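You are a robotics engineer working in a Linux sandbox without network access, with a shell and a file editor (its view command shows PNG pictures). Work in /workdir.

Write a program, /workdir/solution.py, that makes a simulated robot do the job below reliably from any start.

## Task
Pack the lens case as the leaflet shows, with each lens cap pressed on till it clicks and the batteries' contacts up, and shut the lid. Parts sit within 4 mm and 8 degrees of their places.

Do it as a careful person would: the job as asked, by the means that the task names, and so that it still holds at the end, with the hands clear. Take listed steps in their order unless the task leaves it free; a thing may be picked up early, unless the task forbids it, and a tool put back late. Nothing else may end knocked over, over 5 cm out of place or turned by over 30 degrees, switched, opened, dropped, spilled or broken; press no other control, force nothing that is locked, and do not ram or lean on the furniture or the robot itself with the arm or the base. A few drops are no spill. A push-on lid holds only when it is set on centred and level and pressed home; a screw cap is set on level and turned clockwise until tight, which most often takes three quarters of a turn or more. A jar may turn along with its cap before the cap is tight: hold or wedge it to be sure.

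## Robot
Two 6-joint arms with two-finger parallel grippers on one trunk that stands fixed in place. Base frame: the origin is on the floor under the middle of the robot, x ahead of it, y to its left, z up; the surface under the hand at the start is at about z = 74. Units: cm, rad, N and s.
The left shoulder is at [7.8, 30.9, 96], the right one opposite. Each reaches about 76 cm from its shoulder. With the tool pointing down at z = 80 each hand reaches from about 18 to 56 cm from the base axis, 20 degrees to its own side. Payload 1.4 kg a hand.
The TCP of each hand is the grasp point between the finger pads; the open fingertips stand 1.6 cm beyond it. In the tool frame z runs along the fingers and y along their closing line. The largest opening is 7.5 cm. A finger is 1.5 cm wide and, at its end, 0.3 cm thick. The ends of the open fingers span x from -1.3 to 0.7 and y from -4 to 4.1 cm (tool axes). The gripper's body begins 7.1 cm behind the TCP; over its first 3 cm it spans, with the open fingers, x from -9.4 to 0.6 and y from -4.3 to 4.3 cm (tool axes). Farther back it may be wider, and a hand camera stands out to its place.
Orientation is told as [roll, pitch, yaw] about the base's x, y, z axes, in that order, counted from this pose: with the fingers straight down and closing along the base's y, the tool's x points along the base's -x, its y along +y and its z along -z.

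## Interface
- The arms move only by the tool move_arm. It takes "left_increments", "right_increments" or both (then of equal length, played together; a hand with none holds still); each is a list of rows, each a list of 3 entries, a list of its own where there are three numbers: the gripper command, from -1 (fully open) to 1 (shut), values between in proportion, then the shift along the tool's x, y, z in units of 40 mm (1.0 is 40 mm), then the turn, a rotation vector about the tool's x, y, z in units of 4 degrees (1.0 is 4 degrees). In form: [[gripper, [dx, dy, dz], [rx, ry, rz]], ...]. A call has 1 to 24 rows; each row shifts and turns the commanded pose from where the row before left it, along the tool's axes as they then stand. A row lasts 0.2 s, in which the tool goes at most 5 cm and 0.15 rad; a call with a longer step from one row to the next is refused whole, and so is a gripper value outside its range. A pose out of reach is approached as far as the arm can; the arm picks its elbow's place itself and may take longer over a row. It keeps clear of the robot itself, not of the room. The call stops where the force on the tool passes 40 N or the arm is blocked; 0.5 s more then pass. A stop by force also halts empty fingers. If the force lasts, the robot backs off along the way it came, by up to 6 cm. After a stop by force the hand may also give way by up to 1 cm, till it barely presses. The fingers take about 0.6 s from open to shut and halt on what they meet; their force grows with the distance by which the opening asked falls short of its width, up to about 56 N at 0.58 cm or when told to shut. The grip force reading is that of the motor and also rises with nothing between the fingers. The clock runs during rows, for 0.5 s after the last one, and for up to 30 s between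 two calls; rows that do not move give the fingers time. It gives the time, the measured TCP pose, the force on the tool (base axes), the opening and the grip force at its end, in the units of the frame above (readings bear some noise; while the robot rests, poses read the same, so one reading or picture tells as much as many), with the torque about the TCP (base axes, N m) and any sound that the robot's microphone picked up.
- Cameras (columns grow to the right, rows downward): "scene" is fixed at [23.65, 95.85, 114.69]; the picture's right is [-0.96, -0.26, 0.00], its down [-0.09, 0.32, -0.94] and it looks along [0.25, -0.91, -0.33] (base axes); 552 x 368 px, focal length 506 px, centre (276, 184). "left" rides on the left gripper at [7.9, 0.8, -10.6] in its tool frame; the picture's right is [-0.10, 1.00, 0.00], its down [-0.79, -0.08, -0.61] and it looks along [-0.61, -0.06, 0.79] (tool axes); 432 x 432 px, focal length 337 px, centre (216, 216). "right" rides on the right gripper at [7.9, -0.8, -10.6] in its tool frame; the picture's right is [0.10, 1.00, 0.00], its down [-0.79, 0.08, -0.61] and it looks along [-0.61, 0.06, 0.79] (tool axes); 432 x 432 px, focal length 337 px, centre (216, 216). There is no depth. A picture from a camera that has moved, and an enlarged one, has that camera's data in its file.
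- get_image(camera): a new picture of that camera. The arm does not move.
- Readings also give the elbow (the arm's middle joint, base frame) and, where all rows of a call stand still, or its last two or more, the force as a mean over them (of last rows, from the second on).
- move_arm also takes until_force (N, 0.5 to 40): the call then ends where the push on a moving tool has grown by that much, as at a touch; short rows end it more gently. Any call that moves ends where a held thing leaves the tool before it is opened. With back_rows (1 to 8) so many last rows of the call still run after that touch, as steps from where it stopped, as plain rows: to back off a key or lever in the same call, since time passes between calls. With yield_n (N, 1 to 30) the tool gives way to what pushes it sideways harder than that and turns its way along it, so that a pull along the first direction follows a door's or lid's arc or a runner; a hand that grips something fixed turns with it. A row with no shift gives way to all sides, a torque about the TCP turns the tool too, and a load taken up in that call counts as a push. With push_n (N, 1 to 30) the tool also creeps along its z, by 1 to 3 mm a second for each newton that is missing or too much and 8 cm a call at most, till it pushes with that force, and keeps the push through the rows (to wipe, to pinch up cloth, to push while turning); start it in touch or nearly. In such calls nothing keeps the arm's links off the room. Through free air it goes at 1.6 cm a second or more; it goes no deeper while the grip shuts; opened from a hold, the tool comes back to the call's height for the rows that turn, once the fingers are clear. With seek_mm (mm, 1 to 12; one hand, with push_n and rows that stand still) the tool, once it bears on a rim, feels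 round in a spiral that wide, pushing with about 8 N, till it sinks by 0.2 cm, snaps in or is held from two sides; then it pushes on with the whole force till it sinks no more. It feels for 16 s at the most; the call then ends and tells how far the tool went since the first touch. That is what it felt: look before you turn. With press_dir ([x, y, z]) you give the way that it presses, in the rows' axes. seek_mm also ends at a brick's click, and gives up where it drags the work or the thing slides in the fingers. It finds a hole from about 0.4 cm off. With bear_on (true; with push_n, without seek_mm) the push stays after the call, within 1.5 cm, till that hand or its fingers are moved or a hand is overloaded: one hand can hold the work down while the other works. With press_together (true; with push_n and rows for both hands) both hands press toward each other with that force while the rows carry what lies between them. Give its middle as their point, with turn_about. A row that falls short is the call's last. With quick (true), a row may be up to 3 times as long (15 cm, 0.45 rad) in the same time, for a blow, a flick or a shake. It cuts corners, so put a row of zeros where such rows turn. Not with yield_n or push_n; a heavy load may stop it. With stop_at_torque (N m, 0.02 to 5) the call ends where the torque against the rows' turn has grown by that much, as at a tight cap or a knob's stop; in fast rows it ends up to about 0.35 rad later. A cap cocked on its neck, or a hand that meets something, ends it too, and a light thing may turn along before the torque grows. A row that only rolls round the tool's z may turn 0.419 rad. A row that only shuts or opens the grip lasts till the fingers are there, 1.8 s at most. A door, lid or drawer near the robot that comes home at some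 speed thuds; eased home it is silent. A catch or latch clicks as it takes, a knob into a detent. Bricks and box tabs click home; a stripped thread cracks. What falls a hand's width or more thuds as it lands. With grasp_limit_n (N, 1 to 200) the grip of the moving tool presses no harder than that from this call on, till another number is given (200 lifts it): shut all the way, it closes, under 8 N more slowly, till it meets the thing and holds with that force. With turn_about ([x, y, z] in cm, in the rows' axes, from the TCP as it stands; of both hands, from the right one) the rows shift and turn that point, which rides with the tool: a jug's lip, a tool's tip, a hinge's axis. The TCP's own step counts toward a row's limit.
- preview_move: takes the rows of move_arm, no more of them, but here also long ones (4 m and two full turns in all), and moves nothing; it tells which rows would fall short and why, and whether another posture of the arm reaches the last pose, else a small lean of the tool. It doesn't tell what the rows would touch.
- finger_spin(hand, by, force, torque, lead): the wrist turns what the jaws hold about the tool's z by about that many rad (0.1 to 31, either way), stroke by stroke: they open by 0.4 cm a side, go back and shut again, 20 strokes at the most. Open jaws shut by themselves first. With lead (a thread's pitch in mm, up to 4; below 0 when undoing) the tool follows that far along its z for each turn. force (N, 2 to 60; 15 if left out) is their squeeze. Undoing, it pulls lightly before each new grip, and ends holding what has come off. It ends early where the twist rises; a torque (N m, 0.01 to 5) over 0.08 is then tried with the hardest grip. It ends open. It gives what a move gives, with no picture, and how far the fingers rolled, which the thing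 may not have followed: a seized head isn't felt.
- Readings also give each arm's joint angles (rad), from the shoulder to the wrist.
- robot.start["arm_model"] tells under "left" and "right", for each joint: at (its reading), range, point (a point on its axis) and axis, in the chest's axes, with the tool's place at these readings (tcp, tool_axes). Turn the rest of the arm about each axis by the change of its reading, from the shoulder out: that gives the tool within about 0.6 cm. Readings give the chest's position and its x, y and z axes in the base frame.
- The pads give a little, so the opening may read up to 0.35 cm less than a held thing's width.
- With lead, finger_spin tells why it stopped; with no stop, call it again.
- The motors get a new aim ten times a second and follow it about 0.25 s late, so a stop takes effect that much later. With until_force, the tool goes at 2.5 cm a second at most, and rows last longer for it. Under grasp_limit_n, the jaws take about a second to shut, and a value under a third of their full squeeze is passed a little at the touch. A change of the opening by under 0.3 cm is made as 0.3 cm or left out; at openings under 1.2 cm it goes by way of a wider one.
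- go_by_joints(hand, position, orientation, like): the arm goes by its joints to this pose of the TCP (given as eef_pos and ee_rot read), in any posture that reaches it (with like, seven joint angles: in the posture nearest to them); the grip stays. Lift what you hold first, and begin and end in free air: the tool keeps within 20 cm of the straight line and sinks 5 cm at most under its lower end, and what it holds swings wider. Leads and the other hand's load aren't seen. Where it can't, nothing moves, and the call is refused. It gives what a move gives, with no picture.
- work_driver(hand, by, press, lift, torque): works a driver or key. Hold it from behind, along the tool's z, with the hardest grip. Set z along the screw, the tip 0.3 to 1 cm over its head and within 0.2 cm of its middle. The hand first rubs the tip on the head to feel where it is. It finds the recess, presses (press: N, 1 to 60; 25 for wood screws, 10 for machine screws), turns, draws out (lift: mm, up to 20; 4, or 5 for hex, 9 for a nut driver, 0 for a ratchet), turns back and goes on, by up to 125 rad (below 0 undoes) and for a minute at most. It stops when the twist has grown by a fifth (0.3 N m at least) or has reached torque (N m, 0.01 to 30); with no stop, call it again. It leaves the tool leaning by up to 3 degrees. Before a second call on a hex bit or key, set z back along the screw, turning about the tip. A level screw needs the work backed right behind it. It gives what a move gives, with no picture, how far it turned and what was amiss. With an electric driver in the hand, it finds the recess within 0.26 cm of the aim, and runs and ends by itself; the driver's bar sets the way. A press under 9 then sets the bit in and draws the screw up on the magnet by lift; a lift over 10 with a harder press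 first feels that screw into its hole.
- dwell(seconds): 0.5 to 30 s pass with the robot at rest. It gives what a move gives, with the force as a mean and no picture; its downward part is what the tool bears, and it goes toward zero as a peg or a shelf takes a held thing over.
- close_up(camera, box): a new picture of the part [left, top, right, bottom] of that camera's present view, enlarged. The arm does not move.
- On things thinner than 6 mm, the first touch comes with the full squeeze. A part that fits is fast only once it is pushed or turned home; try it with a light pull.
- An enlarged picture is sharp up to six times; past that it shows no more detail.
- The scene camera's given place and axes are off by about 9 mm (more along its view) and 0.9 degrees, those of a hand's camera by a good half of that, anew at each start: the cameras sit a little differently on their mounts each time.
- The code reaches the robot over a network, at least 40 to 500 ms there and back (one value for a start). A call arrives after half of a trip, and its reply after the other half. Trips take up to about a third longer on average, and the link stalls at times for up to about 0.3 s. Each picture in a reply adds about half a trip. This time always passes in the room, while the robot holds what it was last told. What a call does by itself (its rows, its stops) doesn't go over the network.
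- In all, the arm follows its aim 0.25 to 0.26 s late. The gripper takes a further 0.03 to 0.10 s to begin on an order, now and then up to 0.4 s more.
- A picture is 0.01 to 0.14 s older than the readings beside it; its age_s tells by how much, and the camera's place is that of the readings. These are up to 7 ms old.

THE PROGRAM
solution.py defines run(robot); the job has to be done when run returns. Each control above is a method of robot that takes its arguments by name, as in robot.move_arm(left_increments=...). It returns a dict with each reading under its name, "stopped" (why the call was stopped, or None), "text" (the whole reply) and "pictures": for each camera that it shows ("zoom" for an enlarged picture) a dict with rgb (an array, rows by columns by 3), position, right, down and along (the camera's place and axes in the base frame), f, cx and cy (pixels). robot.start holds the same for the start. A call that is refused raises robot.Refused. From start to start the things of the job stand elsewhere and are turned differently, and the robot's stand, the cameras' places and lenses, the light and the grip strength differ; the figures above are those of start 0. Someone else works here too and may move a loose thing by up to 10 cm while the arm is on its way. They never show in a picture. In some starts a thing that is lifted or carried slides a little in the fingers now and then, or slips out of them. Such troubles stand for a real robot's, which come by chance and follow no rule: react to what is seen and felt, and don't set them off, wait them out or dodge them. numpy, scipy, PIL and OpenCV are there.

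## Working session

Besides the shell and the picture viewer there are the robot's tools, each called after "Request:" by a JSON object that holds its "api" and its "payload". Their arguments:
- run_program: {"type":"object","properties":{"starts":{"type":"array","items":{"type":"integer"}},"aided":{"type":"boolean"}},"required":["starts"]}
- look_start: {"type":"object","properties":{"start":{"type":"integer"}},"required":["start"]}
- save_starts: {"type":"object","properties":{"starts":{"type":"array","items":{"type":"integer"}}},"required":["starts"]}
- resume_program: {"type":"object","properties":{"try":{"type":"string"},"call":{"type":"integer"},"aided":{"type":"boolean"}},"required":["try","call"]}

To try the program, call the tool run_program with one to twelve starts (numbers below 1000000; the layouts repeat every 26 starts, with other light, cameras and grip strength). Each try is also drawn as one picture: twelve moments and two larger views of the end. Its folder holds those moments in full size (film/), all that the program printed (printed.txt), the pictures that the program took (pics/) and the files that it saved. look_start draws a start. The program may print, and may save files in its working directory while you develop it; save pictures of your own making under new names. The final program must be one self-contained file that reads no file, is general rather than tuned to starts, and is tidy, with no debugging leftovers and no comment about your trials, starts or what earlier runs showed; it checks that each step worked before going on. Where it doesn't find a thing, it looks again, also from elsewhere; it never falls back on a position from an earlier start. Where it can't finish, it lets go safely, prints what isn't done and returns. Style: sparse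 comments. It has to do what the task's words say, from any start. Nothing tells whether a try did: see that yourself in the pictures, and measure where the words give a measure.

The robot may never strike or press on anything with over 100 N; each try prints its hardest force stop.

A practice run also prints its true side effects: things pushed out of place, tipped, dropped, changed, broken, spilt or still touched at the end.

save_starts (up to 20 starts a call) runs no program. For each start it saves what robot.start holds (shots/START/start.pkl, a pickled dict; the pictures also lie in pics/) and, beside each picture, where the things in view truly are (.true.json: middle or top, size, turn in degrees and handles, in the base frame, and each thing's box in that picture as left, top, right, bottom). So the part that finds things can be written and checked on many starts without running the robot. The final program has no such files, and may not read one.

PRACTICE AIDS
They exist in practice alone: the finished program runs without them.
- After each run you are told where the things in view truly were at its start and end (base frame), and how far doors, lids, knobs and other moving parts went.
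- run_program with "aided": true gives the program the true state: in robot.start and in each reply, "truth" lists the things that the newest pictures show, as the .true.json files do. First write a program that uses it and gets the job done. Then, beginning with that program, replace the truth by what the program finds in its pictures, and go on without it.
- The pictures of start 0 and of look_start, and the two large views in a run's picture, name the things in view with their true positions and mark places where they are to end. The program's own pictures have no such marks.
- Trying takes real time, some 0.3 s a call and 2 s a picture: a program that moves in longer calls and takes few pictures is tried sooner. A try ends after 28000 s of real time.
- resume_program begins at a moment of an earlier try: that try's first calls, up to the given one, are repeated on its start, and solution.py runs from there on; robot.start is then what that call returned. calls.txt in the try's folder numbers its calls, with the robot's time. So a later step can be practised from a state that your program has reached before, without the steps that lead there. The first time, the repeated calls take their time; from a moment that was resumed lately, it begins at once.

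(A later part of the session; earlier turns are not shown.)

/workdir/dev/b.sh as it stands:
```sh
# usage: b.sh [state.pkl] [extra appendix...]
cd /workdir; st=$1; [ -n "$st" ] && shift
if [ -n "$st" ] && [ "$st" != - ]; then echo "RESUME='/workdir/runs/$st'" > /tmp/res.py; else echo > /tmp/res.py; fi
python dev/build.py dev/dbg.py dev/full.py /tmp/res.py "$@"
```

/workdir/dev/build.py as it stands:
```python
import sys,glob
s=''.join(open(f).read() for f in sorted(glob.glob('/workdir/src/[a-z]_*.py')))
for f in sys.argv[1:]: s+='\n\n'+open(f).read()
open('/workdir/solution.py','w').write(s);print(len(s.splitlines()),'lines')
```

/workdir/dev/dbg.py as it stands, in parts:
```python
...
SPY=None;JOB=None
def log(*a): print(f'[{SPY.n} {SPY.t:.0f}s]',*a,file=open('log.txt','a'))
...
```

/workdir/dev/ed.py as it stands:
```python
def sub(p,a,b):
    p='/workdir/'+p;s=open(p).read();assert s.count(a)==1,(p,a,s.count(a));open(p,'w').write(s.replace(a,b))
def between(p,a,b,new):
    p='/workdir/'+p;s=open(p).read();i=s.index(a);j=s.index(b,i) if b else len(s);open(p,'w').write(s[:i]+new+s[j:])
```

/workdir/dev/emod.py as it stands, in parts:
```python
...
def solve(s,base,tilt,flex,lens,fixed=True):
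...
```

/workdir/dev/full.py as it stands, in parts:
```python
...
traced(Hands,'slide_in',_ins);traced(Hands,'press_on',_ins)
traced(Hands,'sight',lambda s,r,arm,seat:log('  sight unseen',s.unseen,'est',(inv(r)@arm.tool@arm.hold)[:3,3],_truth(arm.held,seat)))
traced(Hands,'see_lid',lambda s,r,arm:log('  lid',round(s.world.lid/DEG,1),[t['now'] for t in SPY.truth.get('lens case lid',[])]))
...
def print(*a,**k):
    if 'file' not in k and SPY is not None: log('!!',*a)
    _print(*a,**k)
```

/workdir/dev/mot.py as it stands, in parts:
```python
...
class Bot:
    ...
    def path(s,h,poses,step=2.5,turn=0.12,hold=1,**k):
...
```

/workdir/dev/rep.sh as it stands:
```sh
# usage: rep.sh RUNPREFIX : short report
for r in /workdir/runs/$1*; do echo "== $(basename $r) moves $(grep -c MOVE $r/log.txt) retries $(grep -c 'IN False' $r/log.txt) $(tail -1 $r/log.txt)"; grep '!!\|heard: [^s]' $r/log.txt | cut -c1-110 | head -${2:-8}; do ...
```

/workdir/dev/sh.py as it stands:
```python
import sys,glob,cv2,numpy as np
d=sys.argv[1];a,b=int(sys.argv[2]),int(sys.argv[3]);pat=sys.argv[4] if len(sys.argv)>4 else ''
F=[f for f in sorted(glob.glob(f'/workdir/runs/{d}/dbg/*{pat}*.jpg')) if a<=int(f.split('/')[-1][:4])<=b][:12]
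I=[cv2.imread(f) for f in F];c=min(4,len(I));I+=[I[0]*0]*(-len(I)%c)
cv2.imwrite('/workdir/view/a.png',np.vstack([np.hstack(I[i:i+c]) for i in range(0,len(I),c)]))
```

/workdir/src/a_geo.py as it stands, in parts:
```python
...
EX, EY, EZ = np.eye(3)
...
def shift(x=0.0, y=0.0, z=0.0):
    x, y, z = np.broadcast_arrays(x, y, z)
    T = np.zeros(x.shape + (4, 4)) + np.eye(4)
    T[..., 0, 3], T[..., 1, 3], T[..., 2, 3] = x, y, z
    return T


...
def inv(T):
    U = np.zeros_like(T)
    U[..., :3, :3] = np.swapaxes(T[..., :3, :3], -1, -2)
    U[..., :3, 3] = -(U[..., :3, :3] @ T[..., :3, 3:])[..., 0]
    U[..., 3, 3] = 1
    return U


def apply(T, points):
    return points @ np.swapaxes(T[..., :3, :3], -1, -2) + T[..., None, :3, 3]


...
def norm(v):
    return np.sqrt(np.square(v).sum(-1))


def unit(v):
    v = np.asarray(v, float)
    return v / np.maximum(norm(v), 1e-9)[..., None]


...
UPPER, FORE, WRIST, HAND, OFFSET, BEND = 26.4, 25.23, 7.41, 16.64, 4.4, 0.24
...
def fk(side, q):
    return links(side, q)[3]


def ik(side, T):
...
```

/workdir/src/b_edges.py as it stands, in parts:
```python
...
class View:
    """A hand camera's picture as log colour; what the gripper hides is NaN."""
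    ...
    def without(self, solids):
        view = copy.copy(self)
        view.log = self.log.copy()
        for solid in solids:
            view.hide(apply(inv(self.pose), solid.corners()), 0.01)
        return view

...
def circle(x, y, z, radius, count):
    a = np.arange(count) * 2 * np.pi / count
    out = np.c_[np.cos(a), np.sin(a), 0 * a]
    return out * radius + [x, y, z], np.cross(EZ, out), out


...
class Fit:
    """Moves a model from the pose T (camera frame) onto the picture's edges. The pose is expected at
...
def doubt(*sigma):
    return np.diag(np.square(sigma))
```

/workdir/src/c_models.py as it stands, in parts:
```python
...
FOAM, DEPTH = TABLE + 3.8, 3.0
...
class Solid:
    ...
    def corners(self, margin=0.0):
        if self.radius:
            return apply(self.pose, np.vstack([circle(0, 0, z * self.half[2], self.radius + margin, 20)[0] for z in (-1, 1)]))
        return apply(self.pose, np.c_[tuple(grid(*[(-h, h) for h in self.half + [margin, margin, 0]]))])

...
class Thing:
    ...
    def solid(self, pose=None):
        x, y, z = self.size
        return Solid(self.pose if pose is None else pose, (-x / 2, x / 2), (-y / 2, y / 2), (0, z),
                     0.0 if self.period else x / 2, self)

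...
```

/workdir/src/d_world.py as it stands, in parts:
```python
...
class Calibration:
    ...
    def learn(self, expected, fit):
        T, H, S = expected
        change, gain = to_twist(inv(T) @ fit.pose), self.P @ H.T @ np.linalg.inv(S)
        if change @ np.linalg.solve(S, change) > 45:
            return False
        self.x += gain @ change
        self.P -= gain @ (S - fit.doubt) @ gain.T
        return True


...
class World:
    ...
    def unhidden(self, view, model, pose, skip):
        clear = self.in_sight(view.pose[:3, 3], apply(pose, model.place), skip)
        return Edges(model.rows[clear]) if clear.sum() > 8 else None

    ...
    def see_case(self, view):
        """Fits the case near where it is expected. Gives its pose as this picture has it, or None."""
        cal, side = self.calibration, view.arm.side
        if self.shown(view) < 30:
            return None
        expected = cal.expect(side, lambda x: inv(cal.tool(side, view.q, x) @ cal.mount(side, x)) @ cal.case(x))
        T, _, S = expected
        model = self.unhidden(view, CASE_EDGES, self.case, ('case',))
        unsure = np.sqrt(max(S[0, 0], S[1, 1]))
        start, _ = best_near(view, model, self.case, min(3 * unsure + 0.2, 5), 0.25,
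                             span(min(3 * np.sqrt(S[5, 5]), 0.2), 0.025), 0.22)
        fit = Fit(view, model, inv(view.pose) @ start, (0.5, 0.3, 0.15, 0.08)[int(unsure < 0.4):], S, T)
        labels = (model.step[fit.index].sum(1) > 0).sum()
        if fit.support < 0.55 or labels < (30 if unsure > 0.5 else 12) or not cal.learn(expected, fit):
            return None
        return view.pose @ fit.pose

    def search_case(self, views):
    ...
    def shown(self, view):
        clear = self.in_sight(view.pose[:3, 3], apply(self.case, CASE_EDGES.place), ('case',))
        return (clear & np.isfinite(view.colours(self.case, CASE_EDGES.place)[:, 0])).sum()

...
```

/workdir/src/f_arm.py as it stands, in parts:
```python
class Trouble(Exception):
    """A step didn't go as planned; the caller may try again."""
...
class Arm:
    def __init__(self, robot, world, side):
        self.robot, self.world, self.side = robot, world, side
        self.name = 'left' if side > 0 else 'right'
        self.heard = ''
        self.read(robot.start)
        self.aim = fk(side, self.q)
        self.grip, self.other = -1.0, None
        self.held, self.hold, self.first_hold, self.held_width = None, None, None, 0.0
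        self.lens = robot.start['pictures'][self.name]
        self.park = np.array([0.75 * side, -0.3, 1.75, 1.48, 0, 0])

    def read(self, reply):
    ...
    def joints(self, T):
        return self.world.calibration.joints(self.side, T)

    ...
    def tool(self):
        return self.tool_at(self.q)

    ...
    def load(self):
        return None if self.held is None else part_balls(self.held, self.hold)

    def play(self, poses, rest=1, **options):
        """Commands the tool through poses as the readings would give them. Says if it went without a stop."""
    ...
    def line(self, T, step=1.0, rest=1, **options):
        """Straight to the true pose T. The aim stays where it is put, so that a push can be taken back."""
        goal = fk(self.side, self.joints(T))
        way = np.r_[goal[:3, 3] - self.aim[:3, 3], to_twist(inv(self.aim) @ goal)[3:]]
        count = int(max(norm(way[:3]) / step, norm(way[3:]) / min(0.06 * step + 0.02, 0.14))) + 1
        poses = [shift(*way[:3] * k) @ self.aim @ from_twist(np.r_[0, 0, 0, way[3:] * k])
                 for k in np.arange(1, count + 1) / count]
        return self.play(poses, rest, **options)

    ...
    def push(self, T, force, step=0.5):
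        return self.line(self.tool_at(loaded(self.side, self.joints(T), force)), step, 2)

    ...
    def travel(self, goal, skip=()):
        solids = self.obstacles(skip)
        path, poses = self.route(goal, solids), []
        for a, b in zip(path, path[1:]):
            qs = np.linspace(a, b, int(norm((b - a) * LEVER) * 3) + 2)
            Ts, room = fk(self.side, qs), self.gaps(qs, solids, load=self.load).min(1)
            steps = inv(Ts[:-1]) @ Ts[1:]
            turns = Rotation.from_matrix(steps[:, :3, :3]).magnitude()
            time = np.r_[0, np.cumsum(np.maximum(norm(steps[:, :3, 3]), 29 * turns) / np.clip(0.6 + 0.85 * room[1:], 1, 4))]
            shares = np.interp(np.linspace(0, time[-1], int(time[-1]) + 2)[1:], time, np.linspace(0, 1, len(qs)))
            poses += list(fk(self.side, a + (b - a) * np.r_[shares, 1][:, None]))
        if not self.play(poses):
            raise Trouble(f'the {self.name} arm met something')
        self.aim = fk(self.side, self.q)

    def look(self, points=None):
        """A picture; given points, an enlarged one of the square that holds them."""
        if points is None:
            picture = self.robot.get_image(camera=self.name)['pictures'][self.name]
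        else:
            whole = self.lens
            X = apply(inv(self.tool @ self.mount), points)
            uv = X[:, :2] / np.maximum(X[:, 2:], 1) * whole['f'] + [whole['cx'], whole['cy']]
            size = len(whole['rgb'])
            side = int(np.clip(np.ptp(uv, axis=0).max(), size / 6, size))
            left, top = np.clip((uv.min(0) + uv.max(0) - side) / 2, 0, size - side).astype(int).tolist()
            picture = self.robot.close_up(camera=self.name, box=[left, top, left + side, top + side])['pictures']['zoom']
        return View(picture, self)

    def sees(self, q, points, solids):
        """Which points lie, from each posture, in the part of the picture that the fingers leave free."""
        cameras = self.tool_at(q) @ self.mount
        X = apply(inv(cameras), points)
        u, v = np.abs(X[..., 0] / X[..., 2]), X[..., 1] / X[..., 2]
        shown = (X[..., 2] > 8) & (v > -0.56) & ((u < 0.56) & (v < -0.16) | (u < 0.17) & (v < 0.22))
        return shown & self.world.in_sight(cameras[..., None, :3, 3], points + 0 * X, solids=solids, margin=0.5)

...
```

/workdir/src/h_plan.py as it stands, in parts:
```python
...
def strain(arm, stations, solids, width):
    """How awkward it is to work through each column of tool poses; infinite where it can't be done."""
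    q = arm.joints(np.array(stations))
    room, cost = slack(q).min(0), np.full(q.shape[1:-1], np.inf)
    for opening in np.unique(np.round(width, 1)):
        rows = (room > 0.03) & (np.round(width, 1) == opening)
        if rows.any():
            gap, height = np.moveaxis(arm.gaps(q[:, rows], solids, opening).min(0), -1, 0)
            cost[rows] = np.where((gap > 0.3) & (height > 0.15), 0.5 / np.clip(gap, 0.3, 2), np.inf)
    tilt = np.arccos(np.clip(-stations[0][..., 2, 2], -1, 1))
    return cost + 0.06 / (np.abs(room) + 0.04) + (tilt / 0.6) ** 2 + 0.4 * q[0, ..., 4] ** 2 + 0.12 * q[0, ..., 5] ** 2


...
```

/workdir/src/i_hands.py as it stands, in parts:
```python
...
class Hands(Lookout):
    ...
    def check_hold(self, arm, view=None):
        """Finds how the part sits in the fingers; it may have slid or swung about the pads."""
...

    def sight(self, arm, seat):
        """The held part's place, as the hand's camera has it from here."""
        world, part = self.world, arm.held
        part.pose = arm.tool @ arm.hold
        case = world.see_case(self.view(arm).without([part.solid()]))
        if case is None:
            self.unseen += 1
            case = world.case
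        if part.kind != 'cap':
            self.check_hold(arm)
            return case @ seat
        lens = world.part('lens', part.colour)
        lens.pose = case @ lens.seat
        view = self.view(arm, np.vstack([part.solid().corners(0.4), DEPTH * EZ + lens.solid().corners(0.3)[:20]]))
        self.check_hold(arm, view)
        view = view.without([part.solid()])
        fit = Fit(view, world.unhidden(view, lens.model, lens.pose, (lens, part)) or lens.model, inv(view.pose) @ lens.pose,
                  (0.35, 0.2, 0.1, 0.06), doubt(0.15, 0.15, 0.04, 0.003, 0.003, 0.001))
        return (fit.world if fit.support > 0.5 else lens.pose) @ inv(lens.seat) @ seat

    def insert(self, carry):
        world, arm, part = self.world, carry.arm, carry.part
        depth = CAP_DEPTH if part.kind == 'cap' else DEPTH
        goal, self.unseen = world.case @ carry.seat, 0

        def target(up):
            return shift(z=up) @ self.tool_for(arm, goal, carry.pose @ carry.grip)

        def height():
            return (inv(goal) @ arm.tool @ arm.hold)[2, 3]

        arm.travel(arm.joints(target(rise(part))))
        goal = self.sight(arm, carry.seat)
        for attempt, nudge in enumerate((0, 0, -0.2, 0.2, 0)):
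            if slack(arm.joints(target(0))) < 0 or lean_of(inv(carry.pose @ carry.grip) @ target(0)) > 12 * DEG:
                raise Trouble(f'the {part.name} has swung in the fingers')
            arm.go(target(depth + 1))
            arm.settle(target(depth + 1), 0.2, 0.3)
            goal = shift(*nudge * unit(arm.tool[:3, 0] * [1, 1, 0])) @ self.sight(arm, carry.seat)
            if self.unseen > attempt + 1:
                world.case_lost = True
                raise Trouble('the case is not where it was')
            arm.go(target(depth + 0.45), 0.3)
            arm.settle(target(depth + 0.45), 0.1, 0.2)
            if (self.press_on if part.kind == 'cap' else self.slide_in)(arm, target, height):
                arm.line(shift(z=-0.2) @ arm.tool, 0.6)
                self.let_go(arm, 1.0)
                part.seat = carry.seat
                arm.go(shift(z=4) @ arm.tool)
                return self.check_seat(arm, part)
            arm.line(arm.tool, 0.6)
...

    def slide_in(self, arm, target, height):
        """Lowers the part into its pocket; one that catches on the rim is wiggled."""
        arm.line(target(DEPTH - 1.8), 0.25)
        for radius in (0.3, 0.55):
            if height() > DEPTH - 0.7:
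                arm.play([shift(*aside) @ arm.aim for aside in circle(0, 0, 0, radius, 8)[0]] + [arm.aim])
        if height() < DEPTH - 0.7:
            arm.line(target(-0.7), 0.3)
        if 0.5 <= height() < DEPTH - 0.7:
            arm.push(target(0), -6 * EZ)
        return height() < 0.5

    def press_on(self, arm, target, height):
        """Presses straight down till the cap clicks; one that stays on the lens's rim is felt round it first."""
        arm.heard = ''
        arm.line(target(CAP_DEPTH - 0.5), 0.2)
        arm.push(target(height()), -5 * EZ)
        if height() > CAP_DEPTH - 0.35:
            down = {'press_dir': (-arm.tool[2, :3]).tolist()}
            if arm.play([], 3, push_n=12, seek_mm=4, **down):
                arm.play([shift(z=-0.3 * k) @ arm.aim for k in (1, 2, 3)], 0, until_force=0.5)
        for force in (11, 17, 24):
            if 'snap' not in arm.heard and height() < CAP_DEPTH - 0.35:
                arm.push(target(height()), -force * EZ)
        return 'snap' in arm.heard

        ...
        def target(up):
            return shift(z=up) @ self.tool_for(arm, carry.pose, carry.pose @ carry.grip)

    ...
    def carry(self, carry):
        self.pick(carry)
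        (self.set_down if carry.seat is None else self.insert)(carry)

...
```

```bash
cd /workdir; cat runs/031_start8/pics/352_zoom.json; python - <<'E'
import sys;sys.path.insert(0,'dev')
from ed import *
sub('src/f_arm.py',"""        self.lens = robot.start['pictures'][self.name]
""","""        self.lens = robot.start['pictures'][self.name]
        self.eye = inv(self.aim) @ np.r_[self.lens['position'], 1]
""")
between('src/f_arm.py',"    def look(self, points=None):","    def sees(",'''    def look(self, points=None):
        """A picture taken at rest; given points, an enlarged one of the square that holds them."""
        for _ in range(5):
            picture = self.robot.get_image(camera=self.name)['pictures'][self.name] if points is None else self.enlarge(points)
            if norm(picture['position'] - (fk(self.side, self.q) @ self.eye)[:3]) < 0.08:
                break
            self.play([], 3)
            self.aim = fk(self.side, self.q)
        return View(picture, self)

    def enlarge(self, points):
        X, size = apply(inv(self.tool @ self.mount), points), len(self.lens['rgb'])
        uv = X[:, :2] / np.maximum(X[:, 2:], 1) * self.lens['f'] + [self.lens['cx'], self.lens['cy']]
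        side = int(np.clip(np.ptp(uv, axis=0).max(), size / 6, size))
        left, top = np.clip((uv.min(0) + uv.max(0) - side) / 2, 0, size - side).astype(int).tolist()
        return self.robot.close_up(camera=self.name, box=[left, top, left + side, top + side])['pictures']['zoom']

''')
sub('src/f_arm.py',"""        count = int(max(norm(way[:3]) / step, norm(way[3:]) / min(0.06 * step + 0.02, 0.14))) + 1
""","""        swing = np.abs(self.joints(T) - ik(self.side, self.aim))[:3].max()
        count = int(max(norm(way[:3]) / step, max(norm(way[3:]), min(swing, 1)) / min(0.06 * step + 0.02, 0.14))) + 1
""")
sub('src/f_arm.py',"""            turns = Rotation.from_matrix(steps[:, :3, :3]).magnitude()
            time = np.r_[0, np.cumsum(np.maximum(norm(steps[:, :3, 3]), 29 * turns) / np.clip(0.6 + 0.85 * room[1:], 1, 4))]
""","""            turns = np.maximum(Rotation.from_matrix(steps[:, :3, :3]).magnitude(), np.abs(qs[1] - qs[0])[:3].max())
            speed = np.clip(np.minimum(0.6 + 0.85 * room, 5 * (qs[:, 2] - BEND)), 1, 4)
            time = np.r_[0, np.cumsum(np.maximum(norm(steps[:, :3, 3]), 29 * turns) / speed[1:])]
""")
sub('src/h_plan.py',"""    return cost + 0.06 / (np.abs(room) + 0.04) + (tilt / 0.6) ** 2 + 0.4 * q[0, ..., 4] ** 2 + 0.12 * q[0, ..., 5] ** 2
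""","""    stretch = np.clip(BEND + 0.7 - q[..., 2].min(0), 0, 0.45)
    return (cost + 0.06 / (np.abs(room) + 0.04) + (tilt / 0.6) ** 2 + (stretch / 0.35) ** 2
            + 0.4 * q[0, ..., 4] ** 2 + 0.12 * q[0, ..., 5] ** 2)
""")
between('src/i_hands.py',"    def slide_in(","    def press_on(",'''    def slide_in(self, arm, target, height):
        """Lowers the part into its pocket; one that catches on the rim is led back to the middle and wiggled."""
        arm.line(target(DEPTH - 1.8), 0.25)
        aside = np.zeros(3)
        for radius in (0, 0, 0.3, 0.55):
            if height() > DEPTH - 0.7:
                aside = np.clip(aside + (target(0) - arm.tool)[:3, 3] * [1, 1, 0], -1, 1)
                arm.push(shift(*aside) @ target(height()), -5 * EZ, 0.3)
            if height() > DEPTH - 0.7 and radius:
                arm.play([shift(*step) @ arm.aim for step in circle(0, 0, 0, radius, 8)[0]] + [arm.aim])
        if height() < DEPTH - 0.7:
            arm.line(target(-0.7), 0.3)
        if 0.4 <= height() < DEPTH - 0.7:
            arm.push(target(0), -7 * EZ)
        return height() < 0.5

''')
sub('src/d_world.py',"if self.shown(view) < 30:","if self.shown(view) < 18:")
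sub('src/d_world.py',"min(3 * unsure + 0.2, 5), 0.25,","min(3 * unsure + 0.5, 5), 0.25,")
sub('src/d_world.py',"""        if fit.support < 0.55 or labels < (30 if unsure > 0.5 else 12) or not cal.learn(expected, fit):
            return None
        return view.pose @ fit.pose
""","""        clear = fit.support > 0.55 and labels >= (30 if unsure > 0.5 else 12) or fit.support > 0.8 and unsure < 0.5
        return fit.world if clear and fit.count >= 16 and cal.learn(expected, fit) else None
""")
sub('src/d_world.py',"np.linalg.solve(S, change) > 45:","np.linalg.solve(S, change) > 60:")
between('src/i_hands.py',"    def sight(","    def insert(",'''    def sight(self, arm, seat):
        """The held part's place as the hand's camera has it from here, and whether it failed to show as it should."""
        world, part = self.world, arm.held
        part.pose = arm.tool @ arm.hold
        view = self.view(arm).without([part.solid()])
        case = world.see_case(view)
        missed, case = case is None and world.shown(view) >= 30, world.case if case is None else case
        if part.kind != 'cap':
            self.check_hold(arm)
            return case @ seat, missed
        lens = world.part('lens', part.colour)
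        lens.pose = case @ lens.seat
        view = self.view(arm, np.vstack([part.solid().corners(0.4), DEPTH * EZ + lens.solid().corners(0.3)[:20]]))
        self.check_hold(arm, view)
        view = view.without([part.solid()])
        fit = Fit(view, world.unhidden(view, lens.model, lens.pose, (lens, part)) or lens.model, inv(view.pose) @ lens.pose,
                  (0.35, 0.2, 0.1, 0.06), doubt(0.15, 0.15, 0.04, 0.003, 0.003, 0.001))
        return (fit.world @ inv(lens.seat) @ seat, False) if fit.support > 0.5 else (case @ seat, missed)

''')
sub('src/i_hands.py',"goal, self.unseen = world.case @ carry.seat, 0","goal = world.case @ carry.seat")
sub('src/i_hands.py',"""        goal = self.sight(arm, carry.seat)
        for attempt, nudge in enumerate((0, 0, -0.2, 0.2, 0)):""","""        goal, missed_before = self.sight(arm, carry.seat)
        for nudge in (0, 0, -0.2, 0.2, 0):""")
sub('src/i_hands.py',"""            goal = shift(*nudge * unit(arm.tool[:3, 0] * [1, 1, 0])) @ self.sight(arm, carry.seat)
            if self.unseen > attempt + 1:
                world.case_lost = True
                raise Trouble('the case is not where it was')
""","""            goal, missed = self.sight(arm, carry.seat)
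            if missed and missed_before:
                world.case_lost = True
                raise Trouble('the case is not where it was')
            goal, missed_before = shift(*nudge * unit(arm.tool[:3, 0] * [1, 1, 0])) @ goal, missed
""")
sub('dev/full.py',"log('  sight unseen',s.unseen,'est',(inv(r)@","log('  sight missed',r[1],'elbow %.2f'%(arm.q[2]-BEND),'est',(inv(r[0])@")
E
cat >> dev/full.py <<'E'
_look=Arm.look
def _lk(s,*a):
    n=SPY.n;v=_look(s,*a)
    if SPY.n>n+1: log('  retook',(SPY.n-n-1)//2,'elbow %.2f'%(s.q[2]-BEND))
    return v
Arm.look=_lk
E
cat dev/sim.py dev/feas.py dev/par.sh
```

```text
{"position": [28.53, 28.68, 88.86], "right": [0.4062, 0.9138, 0.0008], "down": [0.3898, -0.1742, 0.9043], "along": [0.8264, -0.367, -0.4269], "f": 787.5, "cx": 217.2, "cy": 504.4, "age_s": 0.094}from feas import *
def simulate(s,draw=False):
    j=job_for(s);w=j.world;t0=time.process_time();out=[]
    if s==22: w.part('cap','white').pose=flat(56.2,1.3)
    c0=w.case
    try:
        for _ in range(40):
            m=j.next_move()
            if m is None: raise Trouble('none')
            if isinstance(m,Drag):
                w.calibration.put_case(m.poses[-1],.1);out.append(f'DRAG({m.arm.name[0]} p{m.pocket[0]:.0f},{m.pocket[1]:.0f} {m.length})')
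            elif isinstance(m,Swing):
                w.lid=m.goal+2*DEG*(m.goal==LID_AJAR);out.append(f'LID{m.goal/DEG:.0f}:{m.cost:.1f}')
                if m.goal==0 or m.way is None: break
            else:
                tag=m.part.colour[:1]+m.part.kind[0].upper()+f'{np.degrees(np.arccos(-m.grip[2,2])):.0f}'+m.arm.name[0]
                if m.seat is None: m.part.pose=m.pose;out.append('*'+tag)
                else: m.part.seat=m.seat;out.append(tag+f':{m.cost:.1f}')
    except Trouble as t: out.append('TROUBLE '+str(t))
    print(s,' '.join(out),'| moved',(w.case-c0)[:2,3].round(0),round(wrap(yaw_of(w.case)-yaw_of(c0))/DEG),'t%.0f'%(time.process_time()-t0),flush=True)
if __name__=='__main__':
    for s in map(int,sys.argv[1:]): simulate(s)
from lib import *
class FakeRobot:
    start={'stopped':None,'text':'','pictures':{'left':None,'right':None}}
    for h,y in(('left',42),('right',-42)): start.update({h+'_ee_rot':[0,0,0],h+'_eef_pos':[25,y,102],h+'_gripper_width':7.5,h+'_ft_force':[0,0,0]})
def job_for(s):
    j=Packer(FakeRobot());w=j.world;th=truth_db()[s];w.calibration.put_case(true_case(th),.1);w.case_known=True
    for t in w.parts+[w.rack]:
        c=[x for x in th if x['name']==tname(t)]
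        if t.kind=='battery' and t is w.parts[-1]: c=[x for x in c if norm(np.subtract(x['centre'][:2],c[0]['centre'][:2]))>3]
        if c: t.pose=flat(*c[0]['centre'][:2],c[0]['yaw']*DEG,TABLE+RACK_FLOOR*(t.kind=='filter'))
    l=[x for x in th if x['name']=='leaflet']
    if l: w.leaflet=flat(*l[0]['centre'][:2],l[0]['yaw']*DEG)@shift(y=-9.4)
    C=np.vstack([x.corners() for x in w.solids(('lid','leaflet'))])[:,:2];w.table=np.array([C.min(0),C.max(0)]);w.table[0,0]=25 if s in(6,8,9,15,17,18,19,21,23,25) else 30 if s in(3,10,20) else 20
    for a in j.arms: a.q=a.park.copy()
    return j
if __name__=='__main__':
  for s in map(int,sys.argv[1:]):
    j=job_for(s);w=j.world;t0=time.process_time();take,place=j.troubles(w.case,[])
    miss=[p.name for p in w.parts if p.pose is None]
    print(s,'unknown',miss,'| take',[p.name for p in w.parts if p.pose is not None and not take(p)],'| place',[p.name for p in w.parts[:-1] if not place(p)],'| lid',[round(float(plan_lid(a,w,w.case,w.parts)[0]),1) for a in j.arms],'t%.1f'%(time.process_time()-t0),flush=True)
def job_from(fn):
    j=job_for(0);w=j.world;S=pickle.load(open('/workdir/runs/'+fn,'rb'))
    w.calibration.x,w.calibration.P,w.leaflet,w.lid,w.table=S['x'],S['P'],S['leaflet'],S['lid'],S['table']
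    for t,(p,k) in zip(w.parts+[w.rack],S['things']): t.pose,t.seat=p,k
    return j
export OMP_NUM_THREADS=1 OPENBLAS_NUM_THREADS=1
s=$1; shift; a=(); b=(); i=0; for x in "$@"; do if (( i%2 )); then b+=($x); else a+=($x); fi; i=$((i+1)); done
python $s "${a[@]}" > /tmp/o1 2>&1 & python $s "${b[@]}" > /tmp/o2 2>&1; wait; cat /tmp/o1 /tmp/o2
```

```bash
cd /workdir/dev; sed -i "s/'pictures':{'left':None,'right':None}}/'pictures':{h:{'position':np.zeros(3)} for h in ('left','right')}}/" feas.py; time bash par.sh sim.py $(seq 0 25) | sort -n
```

```text
0 DRAG(r p10,-4 3) LID60:0.8 *yC16r *gL24l LID108:0.8 yL0l:1.1 rL0l:1.2 gL16l:1.2 wL24l:1.8 gC0r:1.2 yC0r:1.3 rC8r:2.5 wC16r:2.5 bF8l:1.4 gF8l:1.4 oF48l:6.2 B0r:1.3 B0r:1.3 LID0:1.2 | moved [-1.  2.] -6 t24
1 LID60:0.8 *wL32r LID108:0.8 wL8r:1.0 yL8l:1.2 rL0l:1.2 gL16l:1.8 gC0r:1.3 wC8r:1.4 yC8r:1.7 rC16r:3.0 oF8l:1.3 bF8l:1.4 gF8l:1.4 B0r:1.2 B0r:1.4 LID0:1.2 | moved [0. 0.] 0 t14
2 LID60:0.7 *yC0r *B24r LID108:0.7 yL8r:1.1 wL24l:2.4 *rL0l rL24r:2.0 gL40l:3.4 wC0r:0.8 gC0r:1.1 yC8r:1.6 rC24r:3.2 oF32r:3.0 gF40r:3.9 bF48r:5.1 B0r:1.3 B0r:1.7 LID0:1.4 | moved [0. 0.] 0 t25
3 rL24l:2.0 yL32l:2.6 *wL0l wL24r:1.8 gL40l:4.3 wC16r:2.7 gC24r:3.0 rC32r:4.0 yC48r:6.7 bF16l:1.7 oF16l:1.8 gF24l:2.2 B0r:1.5 B0r:1.5 LID0:1.4 | moved [0. 0.] 0 t13
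4 LID60:0.6 *gC16r LID108:0.6 *gL0l gL8r:0.9 yL32r:2.5 rL32r:2.7 wL32l:2.9 wC0r:0.8 gC0r:0.9 yC16r:2.4 rC24r:3.6 gF24l:2.8 bF32l:3.0 oF40l:4.0 B8r:1.6 B0r:1.9 LID0:0.7 | moved [0. 0.] 0 t18
5 rL0l:1.2 gL8r:1.3 yL8l:1.5 wL32l:3.3 gC8r:1.4 yC0r:1.4 rC0r:1.5 wC8r:2.5 bF0l:1.3 oF0l:1.4 gF0l:1.4 B8r:1.3 B16r:2.3 LID0:1.4 | moved [0. 0.] 0 t12
6 LID60:1.1 *yC48r *rC48r LID108:1.1 yL0l:1.3 rL0l:1.3 gL24l:1.7 wL32l:3.1 wC0r:1.6 yC0l:1.7 gC16r:2.7 rC40r:4.8 bF8l:1.3 oF8l:1.4 gF8l:1.4 B0r:1.3 B8r:1.4 LID0:1.5 | moved [0. 0.] 0 t18
7 LID60:0.8 *rL16r LID108:0.7 yL16r:1.3 rL16r:1.5 gL32l:2.5 wL40r:3.6 rC0r:1.5 yC0r:1.5 wC8r:1.9 gC40r:5.4 bF8l:1.4 gF8l:1.5 oF0l:1.7 B0r:1.4 B8r:1.5 LID0:1.3 | moved [0. 0.] 0 t21
8 *gC0l DRAG(l p4,4 9) yL16l:1.3 rL16l:2.3 gL24l:2.5 wL40l:4.2 rC0l:1.5 yC24r:3.0 gC24l:3.1 wC48r:6.0 bF16l:1.8 gF24l:2.9 *oF40l oF8l:1.5 B24r:2.9 B40r:4.3 LID0:1.2 | moved [-8. -3.] 0 t33
9 DRAG(r p11,4 3) LID60:0.7 *yC16r *wC40r LID108:0.7 gL24r:2.1 wL24l:2.3 rL40r:3.7 yL40l:3.8 wC0r:0.8 yC8r:1.5 rC32r:4.1 gC40r:5.6 gF32l:3.0 bF40l:4.1 oF48l:5.7 B0r:1.3 B0r:1.4 LID0:1.0 | moved [3. 0.] 2 t27
10 TROUBLE none | moved [0. 0.] 0 t32
11 LID60:0.7 *gC32l LID108:0.7 wL8l:0.9 gL0l:0.9 yL0l:1.1 rL0l:1.3 gC0l:1.4 wC8r:1.6 yC8l:2.1 *rC8r rC8l:2.6 oF0l:1.4 gF8l:1.5 bF16l:2.0 B8l:1.5 B24r:2.3 LID0:1.3 | moved [0. 0.] 0 t18
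12 LID60:0.8 *gL40r *rC32r LID108:0.8 gL8r:1.0 yL8l:1.3 rL0l:1.3 wL32l:2.5 gC0r:1.3 wC8r:1.7 rC8l:1.8 yC48r:7.0 bF0l:1.3 gF8l:1.4 oF0l:1.6 B0r:1.3 B0r:1.3 LID0:1.3 | moved [0. 0.] 0 t20
13 DRAG(r p10,-4 3) LID60:0.8 *wC48l LID108:0.8 yL8l:1.1 rL0l:1.2 gL16l:1.3 wL32l:2.8 yC0r:1.4 gC0r:2.2 wC32l:3.7 rC40r:5.9 oF0l:1.3 bF0l:1.3 gF0l:1.4 B0r:1.3 B0r:1.3 LID0:1.0 | moved [-2. -2.] -3 t29
14 yL0l:0.9 gL8l:0.9 rL8l:1.3 wL16l:1.3 yC0r:2.1 gC8r:2.1 rC8r:2.7 wC32r:4.7 bF0l:1.4 gF0l:1.5 oF8l:1.5 B8r:1.5 B0r:1.5 LID0:0.9 | moved [0. 0.] 0 t19
15 yL8l:1.1 gL24l:1.9 wL40l:3.4 rL56l:7.3 rC8r:3.0 yC24r:3.0 gC24r:3.3 wC32r:3.7 bF8l:1.6 gF8l:1.7 oF40l:4.5 B8r:1.6 B16r:2.3 LID0:0.7 | moved [0. 0.] 0 t11
16 yL0l:1.4 rL0l:1.5 gL16l:1.9 wL32l:2.5 gC0r:1.2 wC8r:1.4 yC8r:1.7 rC40r:5.1 oF0l:1.3 bF0l:1.3 gF8l:1.3 B0r:1.3 B16r:3.0 LID0:0.9 | moved [0. 0.] 0 t15
17 DRAG(l p-11,4 5) LID60:0.8 *gL0l LID108:0.8 yL0l:0.9 gL8l:0.9 wL16l:1.1 rL16l:1.5 rC0r:1.8 yC16r:2.3 *gC0r gC8l:1.9 wC32l:3.8 bF16l:1.6 gF16l:1.7 oF8l:3.6 B24r:2.1 B40r:4.0 LID0:1.0 | moved [-5. -1.] 4 t27
18 LID60:0.7 *B8r *B8r LID108:0.7 wL16l:1.7 yL24r:1.9 rL40r:3.8 gL56l:6.3 gC0r:0.9 rC16r:2.6 *wC32r wC0r:0.8 yC40r:5.0 gF32l:3.1 bF40l:4.5 oF40l:5.5 B0r:1.3 B0r:1.4 LID0:1.4 | moved [0. 0.] 0 t28
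19 LID60:0.8 *wC40r LID108:0.8 rL0l:1.3 yL0l:1.3 gL24l:1.7 wL32l:2.4 gC0r:1.3 wC8r:1.6 yC8r:1.9 rC40r:5.2 oF16l:1.6 gF16l:1.7 bF16l:1.7 B0r:1.3 B0r:1.3 LID0:1.1 | moved [0. 0.] 0 t17
20 DRAG(l p-11,4 5) rL8l:1.7 yL24l:1.9 gL40l:4.0 *wL0l wL48r:5.1 rC8r:2.6 yC24r:3.1 gC32r:4.4 wC48r:5.9 oF16l:2.3 bF24l:3.4 gF32l:4.0 B32r:2.9 B40r:4.9 LID0:1.0 | moved [-4.  1.] 5 t23
21 DRAG(r p10,-4 5) LID60:1.1 *wC40r LID108:1.1 rL0l:1.3 yL0l:1.5 gL24l:1.7 wL32l:2.9 wC8r:1.7 gC16r:2.3 yC24r:3.0 rC32r:4.3 oF16l:1.6 bF16l:1.6 gF16l:1.7 B0r:1.3 B0r:1.5 LID0:1.5 | moved [-3.  1.] -11 t24
22 DRAG(r p10,-4 5) LID60:0.8 *wC32r LID108:0.8 gL8l:1.1 yL8l:1.2 rL0l:1.3 wL24l:2.1 gC0r:1.2 wC8r:1.3 yC8r:2.4 rC24l:3.8 oF0l:1.3 gF0l:1.3 bF8l:1.3 B0r:1.4 B16r:2.0 LID0:1.1 | moved [-3.  1.] -11 t28
23 *gC0r *wC8r *B32r DRAG(l p4,-4 9) DRAG(r p-11,4 11) LID60:0.9 *yC48l LID108:0.8 wL32r:2.8 *gL0l gL24r:1.7 *rL0l rL24r:2.8 *yL0l yL32r:2.6 gC16r:2.2 rC8r:2.5 yC16r:2.9 wC32r:3.9 *oF8l oF16r:1.8 *gF8l gF16r:1.8 *bF16l bF8r:1.5 B24r:3.3 *B0r B40r:4.4 LID0:1.3 | moved [-13. -13.] -24 t195
24 DRAG(r p10,-4 3) LID60:0.8 *rC16r LID108:0.8 yL0l:1.1 rL0l:1.2 gL16l:1.2 wL24r:1.8 gC0r:1.3 wC8r:1.3 rC16r:2.4 yC48l:7.5 bF0l:1.3 oF8l:1.4 gF0l:1.4 B0r:1.3 B0r:1.4 LID0:1.2 | moved [-2.  1.] -7 t24
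25 DRAG(r p-3,4 3) LID60:0.6 *wC32r *wL48l LID108:0.6 wL8r:1.0 rL8l:1.3 yL24r:1.8 gL32l:3.5 wC0r:1.7 yC8r:1.7 rC8r:2.0 gC24r:3.6 oF8l:1.5 bF8l:1.6 gF16l:1.9 B0r:1.2 B0r:1.3 LID0:1.1 | moved [-3. -0.] 4 t18
real	7m14.433s
user	12m6.766s
sys	0m10.742s
```

```bash
cd /workdir; bash dev/b.sh
```

```text
2190 lines
```

Request:
{"api": "run_program", "payload": {"starts": [20], "aided": true}}

```text
start 20: the program ran to its end; ended at 1516 s after 1008 calls; force stops 0; side effects: none; picture: runs/032_start20/film.png
truly, at the start (base frame, cm): lens case middle [58.8, -6.1, 75.9], turned -17.0 degrees; red-ringed lens middle [42.6, 21.3, 76.4], turned 71.0 degrees; yellow-ringed lens middle [57.5, 42.1, 76.6], turned 55.0 degrees; green-ringed lens middle [35.4, 29.7, 76.7], turned 165.0 degrees; white-ringed lens middle [36.6, 40.4, 76.9], turned -1.0 degrees; orange filter middle [55.6, 21.0, 77.1], turned -93.0 degrees; blue filter middle [56.1, 29.4, 77.1], turned -93.0 degrees; grey filter middle [55.9, 25.2, 77.1], turned -93.0 degrees; camera battery middle [55.6, -30.9, 76.6], turned 13.0 degrees; camera battery middle [37.3, -21.1, 76.6], turned 116.0 degrees; red lens cap middle [37.4, -28.8, 74.7], turned 12.0 degrees; yellow lens cap middle [60.4, -37.9, 74.7], turned 96.0 degrees; green lens cap middle [44.9, -37.9, 74.7], turned 117.0 degrees; white lens cap middle [45.9, -28.1, 74.7], turned 36.0 degrees; filter rack middle [55.9, 25.2, 75.0], turned -93.0 degrees
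truly, at the end (base frame, cm): lens case middle [54.5, -5.5, 75.9], turned -14.0 degrees; camera battery middle [57.3, -9.0, 77.4], turned -14.0 degrees; camera battery middle [63.9, -10.6, 77.4], turned 166.0 degrees
truly, parts that move: lens case lid turns from 0 (shut) to 108 (open) degrees: 108 at the start, -0 to 108 on the way, -0 at the end
the red cap is not where it was
the battery does not go in
the battery is not where it was
```

```bash
cd /workdir; bash dev/rep.sh 032; grep 'retook\|IN False\|missed True' runs/032*/log.txt | cut -c1-150 | head -20
```

```text
== 032_start20 moves 18 retries 6 [1008 1516s] END cpu 153
[436 631s] !! the red cap is not where it was
[950 1407s] !! the battery does not go in
[963 1426s] !! the battery is not where it was
[1003 1502s] TEXT heard: thud
[39 49s]   retook 1 elbow 1.54
[50 59s]   retook 4 elbow 1.03
[67 77s]   retook 4 elbow 0.68
[78 87s]   retook 4 elbow 0.69
[89 96s]   retook 4 elbow 0.71
[100 106s]   retook 4 elbow 0.69
[116 141s]   retook 4 elbow 0.40
[130 201s]   retook 1 elbow 0.79
[153 238s]   retook 4 elbow 0.32
[177 296s]   retook 4 elbow 0.66
[187 304s]   retook 4 elbow 0.66
[199 314s]   retook 4 elbow 0.79
[209 322s]   retook 4 elbow 0.79
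[235 350s]   retook 4 elbow 0.75
[257 390s]   retook 4 elbow 0.73
[267 397s]   retook 4 elbow 0.72
[278 407s]   retook 4 elbow 0.74
[288 415s]   retook 4 elbow 0.74
[309 438s]   retook 4 elbow 0.79
[330 476s]   retook 4 elbow 0.69
```

```bash
cd /workdir/dev; cat > t.py <<'E'
from lib import *
import os
for run in ('032_start20','031_start8'):
  for fn in sorted(glob.glob(f'/workdir/runs/{run}/views/*.pkl'))[:60:2]:
    n=int(fn.split('/')[-1][:4]);js=glob.glob(f'/workdir/runs/{run}/pics/{n:03d}_*.json')
    js=[j for j in js if 'scene' not in j]
    if not js: continue
    d=pickle.load(open(fn,'rb'));j=json.load(open(js[0]))
    print(n,d['side'],(inv(fk(d['side'],d['q']))@np.r_[j['position'],1])[:3],d['q'])
E
python t.py; grep -v '  hold\|refit\|  seat\|retook' ../runs/032*/log.txt | cut -c1-150 | tail -32
```

```text
130 1 [  0.993  -2.503 -28.299] [-0.573  0.893  1.034  0.874  0.001  0.034]
199 1 [  8.453   1.149 -13.719] [-0.773  0.936  1.027  1.139 -0.13   1.409]
235 1 [  8.183   0.481 -10.991] [-0.778  0.972  0.985  1.154 -0.158  1.398]
267 1 [ 1.553  3.342 -9.334] [-0.588  0.894  0.962  0.801 -0.046  0.028]
313 1 [  3.554 -19.915 -12.366] [-0.336  0.032  2.46   0.354 -0.666 -1.145]
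413 -1 [ 10.947  10.511 -10.911] [0.43  0.993 0.937 0.332 0.021 0.118]
432 -1 [ 50.687  46.837 -10.679] [-0.047  0.406  1.925  0.768  0.017  0.639]
459 -1 [-0.378 -8.602 -3.727] [0.604 0.982 0.975 0.743 0.1   0.266]
88 -1 [  9.295  51.426 -23.839] [0.096 0.041 2.479 0.286 0.166 0.46 ]
155 1 [-0.288 -5.086 -4.026] [-0.78   0.9    0.988  1.337 -0.122  1.565]
184 1 [ 14.914  13.823 -17.89 ] [-0.504  1.096  0.75   0.845 -0.15  -0.317]
191 1 [ -8.583 -19.297 -11.128] [-0.242  0.274  2.22   0.211 -0.239 -0.492]
222 1 [  7.065   1.131 -12.303] [-0.513  1.09   0.742  0.857 -0.16  -0.325]
259 1 [-14.63  -24.339  -7.195] [ 0.026  0.374  1.983  0.879 -0.001  0.14 ]
278 1 [ 0.266  2.36  -5.669] [ 0.212  0.191  1.966  1.063  0.227 -0.208]
291 -1 [-11.354   7.464  -8.56 ] [ 1.128  1.178  0.84   0.355 -0.144 -0.114]
[781 1150s]   sight missed False elbow 0.66 est [-0.3   0.12  6.5 ] TRUE [-0.21  0.03  6.4 ] yaw 0 tilt [1]
[804 1170s]   sight missed False elbow 0.74 est [ 0.14 -0.07  3.94] TRUE [ 0.13 -0.09  3.9 ] yaw 0 tilt [0]
[808 1179s]   IN True h -0.03 [-3.4  3.2  1.9] TRUE [ 0.13 -0.09  0.  ] yaw 0 tilt [1]
[814 1184s] MOVE battery right tilt 24 cost 2.6 from [ 55.21 -31.16] err 0.17 SEAT
[828 1211s]   sight missed False elbow 0.50 est [0.12 0.15 7.32] TRUE [0.04 0.08 7.4 ] yaw 0 tilt [1, 0]
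[834 1217s]   sight missed False elbow 0.55 est [0.01 0.23 4.15] TRUE [-0.08  0.15  4.2 ] yaw -1 tilt [0, 0]
[842 1229s]   IN True h 0.29 [-1.8 -0.7 -0.2] TRUE [0.16 0.01 0.3 ] yaw 0 tilt [0, 0]
[846 1233s] MOVE battery right tilt 40 cost 4.8 from [ 36.94 -21.4 ] err 0.23 SEAT
[868 1261s]   sight missed False elbow 1.31 est [ 0.92 -0.37  6.88] TRUE [ 0.27 -0.44  6.2 ] yaw -1 tilt [0, 23]
[872 1265s]   sight missed False elbow 0.67 est [-1.57  0.13  3.94] TRUE [0.15 0.05 3.7 ] yaw 0 tilt [0, 1]
[881 1284s]   IN False h 1.83 [-4.3 -0.4  9.8] TRUE [1.19 0.   2.  ] yaw -2 tilt [0, 26]
[890 1296s]   sight missed False elbow 0.69 est [-1.11 -0.05  3.82] TRUE [ 0.2  -0.14  3.9 ] yaw 0 tilt [0, 0]
[898 1314s]   IN False h 1.62 [-1.8  0.3  9.1] TRUE [ 0.69 -0.02  1.8 ] yaw -1 tilt [0, 26]
[907 1326s]   sight missed False elbow 0.67 est [-1.33 -0.02  3.95] TRUE [ 0.2  -0.14  3.8 ] yaw 0 tilt [0, 1]
[913 1341s]   IN False h 1.85 [-4.1  0.1 10. ] TRUE [ 1.1  -0.02  2.  ] yaw -2 tilt [0, 26]
[920 1352s]   sight missed False elbow 0.68 est [-1.16 -0.06  3.85] TRUE [ 0.2  -0.14  3.8 ] yaw 0 tilt [0, 0]
[929 1371s]   IN False h 1.61 [-2.7 -0.6  9.7] TRUE [ 0.59 -0.05  1.8 ] yaw -2 tilt [0, 25]
[936 1381s]   sight missed False elbow 0.69 est [-1.7  -0.06  4.32] TRUE [-0.21 -0.14  4.2 ] yaw -1 tilt [0, 1]
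[947 1401s]   IN False h 1.65 [-5.6 -0.9 11.8] TRUE [0.78 0.   1.9 ] yaw -2 tilt [0, 26]
[950 1407s] !! the battery does not go in
[950 1407s] RECOVER
[963 1426s] !! the battery is not where it was
[963 1426s] RECOVER
[968 1436s]   search True [] leaflet True
[968 1436s] MOVE battery right tilt 40 cost 4.1 from [ 58.16 -22.67] err 0.16 SEAT
[982 1457s]   sight missed False elbow 0.58 est [0.39 0.   7.44] TRUE [-6.74 -0.02  0.  ] yaw 0 tilt [0, 1]
[985 1460s]   sight missed False elbow 0.69 est [-0.02 -0.07  4.03] TRUE [-0.09 -0.22  4.  ] yaw 0 tilt [0, 0]
[988 1468s]   IN True h -0.05 [-0.1 -0.7  3.4] TRUE [0.05 0.03 0.  ] yaw 0 tilt [0, 0]
[992 1472s] MOVE lid left 0 1.0 [-15.5  -15.     0.     0.6    0.    -0.2    0.58   1.57]
[1003 1502s] TEXT heard: thud
[1006 1510s]   lid 0.0 [-0.0]
[1008 1516s] END cpu 153
```

```bash
cd /workdir; awk -F'[][ ]' '$2>=846 && $2<=965' runs/032*/log.txt | grep hold | cut -c1-150; python dev/sh.py 032_start20 846 912
```

```text
[865 1256s]   hold s0.86 n6 w2.14 shift [-0.1   0.    0.42] turn [ 0.   23.69 -0.  ]
[868 1261s]   hold s0.80 n39 w2.14 shift [ 0.05  0.01 -0.06] turn [ 0.36 -0.01  0.14]
[872 1265s]   hold s0.86 n6 w2.14 shift [-0.04 -0.01  0.36] turn [-0.06 23.69  0.1 ]
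[886 1291s]   hold s0.80 n39 w2.14 shift [ 0.01  0.01 -0.01] turn [ 0.38 -0.05  0.2 ]
[890 1296s]   hold s0.86 n6 w2.14 shift [-0.2  -0.01  0.84] turn [-0.09 23.6   0.16]
[903 1321s]   hold s0.83 n38 w2.14 shift [ 0.05  0.01 -0.06] turn [0.26 0.01 0.09]
[907 1326s]   hold s0.86 n6 w2.14 shift [-0.09  0.    0.48] turn [ 0.02 23.63 -0.03]
[916 1347s]   hold s0.82 n40 w2.14 shift [-0.    0.01 -0.01] turn [0.37 0.01 0.26]
[920 1352s]   hold s0.86 n6 w2.14 shift [-0.14 -0.01  0.66] turn [-0.05 23.62  0.09]
[932 1376s]   hold s0.82 n40 w2.14 shift [-0.01  0.01 -0.01] turn [0.2  0.1  0.08]
[936 1381s]   hold s1.00 n7 w2.14 shift [-0.09 -0.01  0.48] turn [-0.05 23.64  0.09]
[950 1407s]   hold s0.86 n42 w2.14 shift [-0.    0.01 -0.01] turn [0.37 0.05 0.28]
[954 1412s]   hold s0.80 n39 w2.14 shift [ 0.04  0.01 -0.06] turn [0.16 0.09 0.04]
[956 1416s]   hold s0.86 n6 w2.14 shift [-0.21 -0.03  0.84] turn [-0.18 23.63  0.3 ]
```

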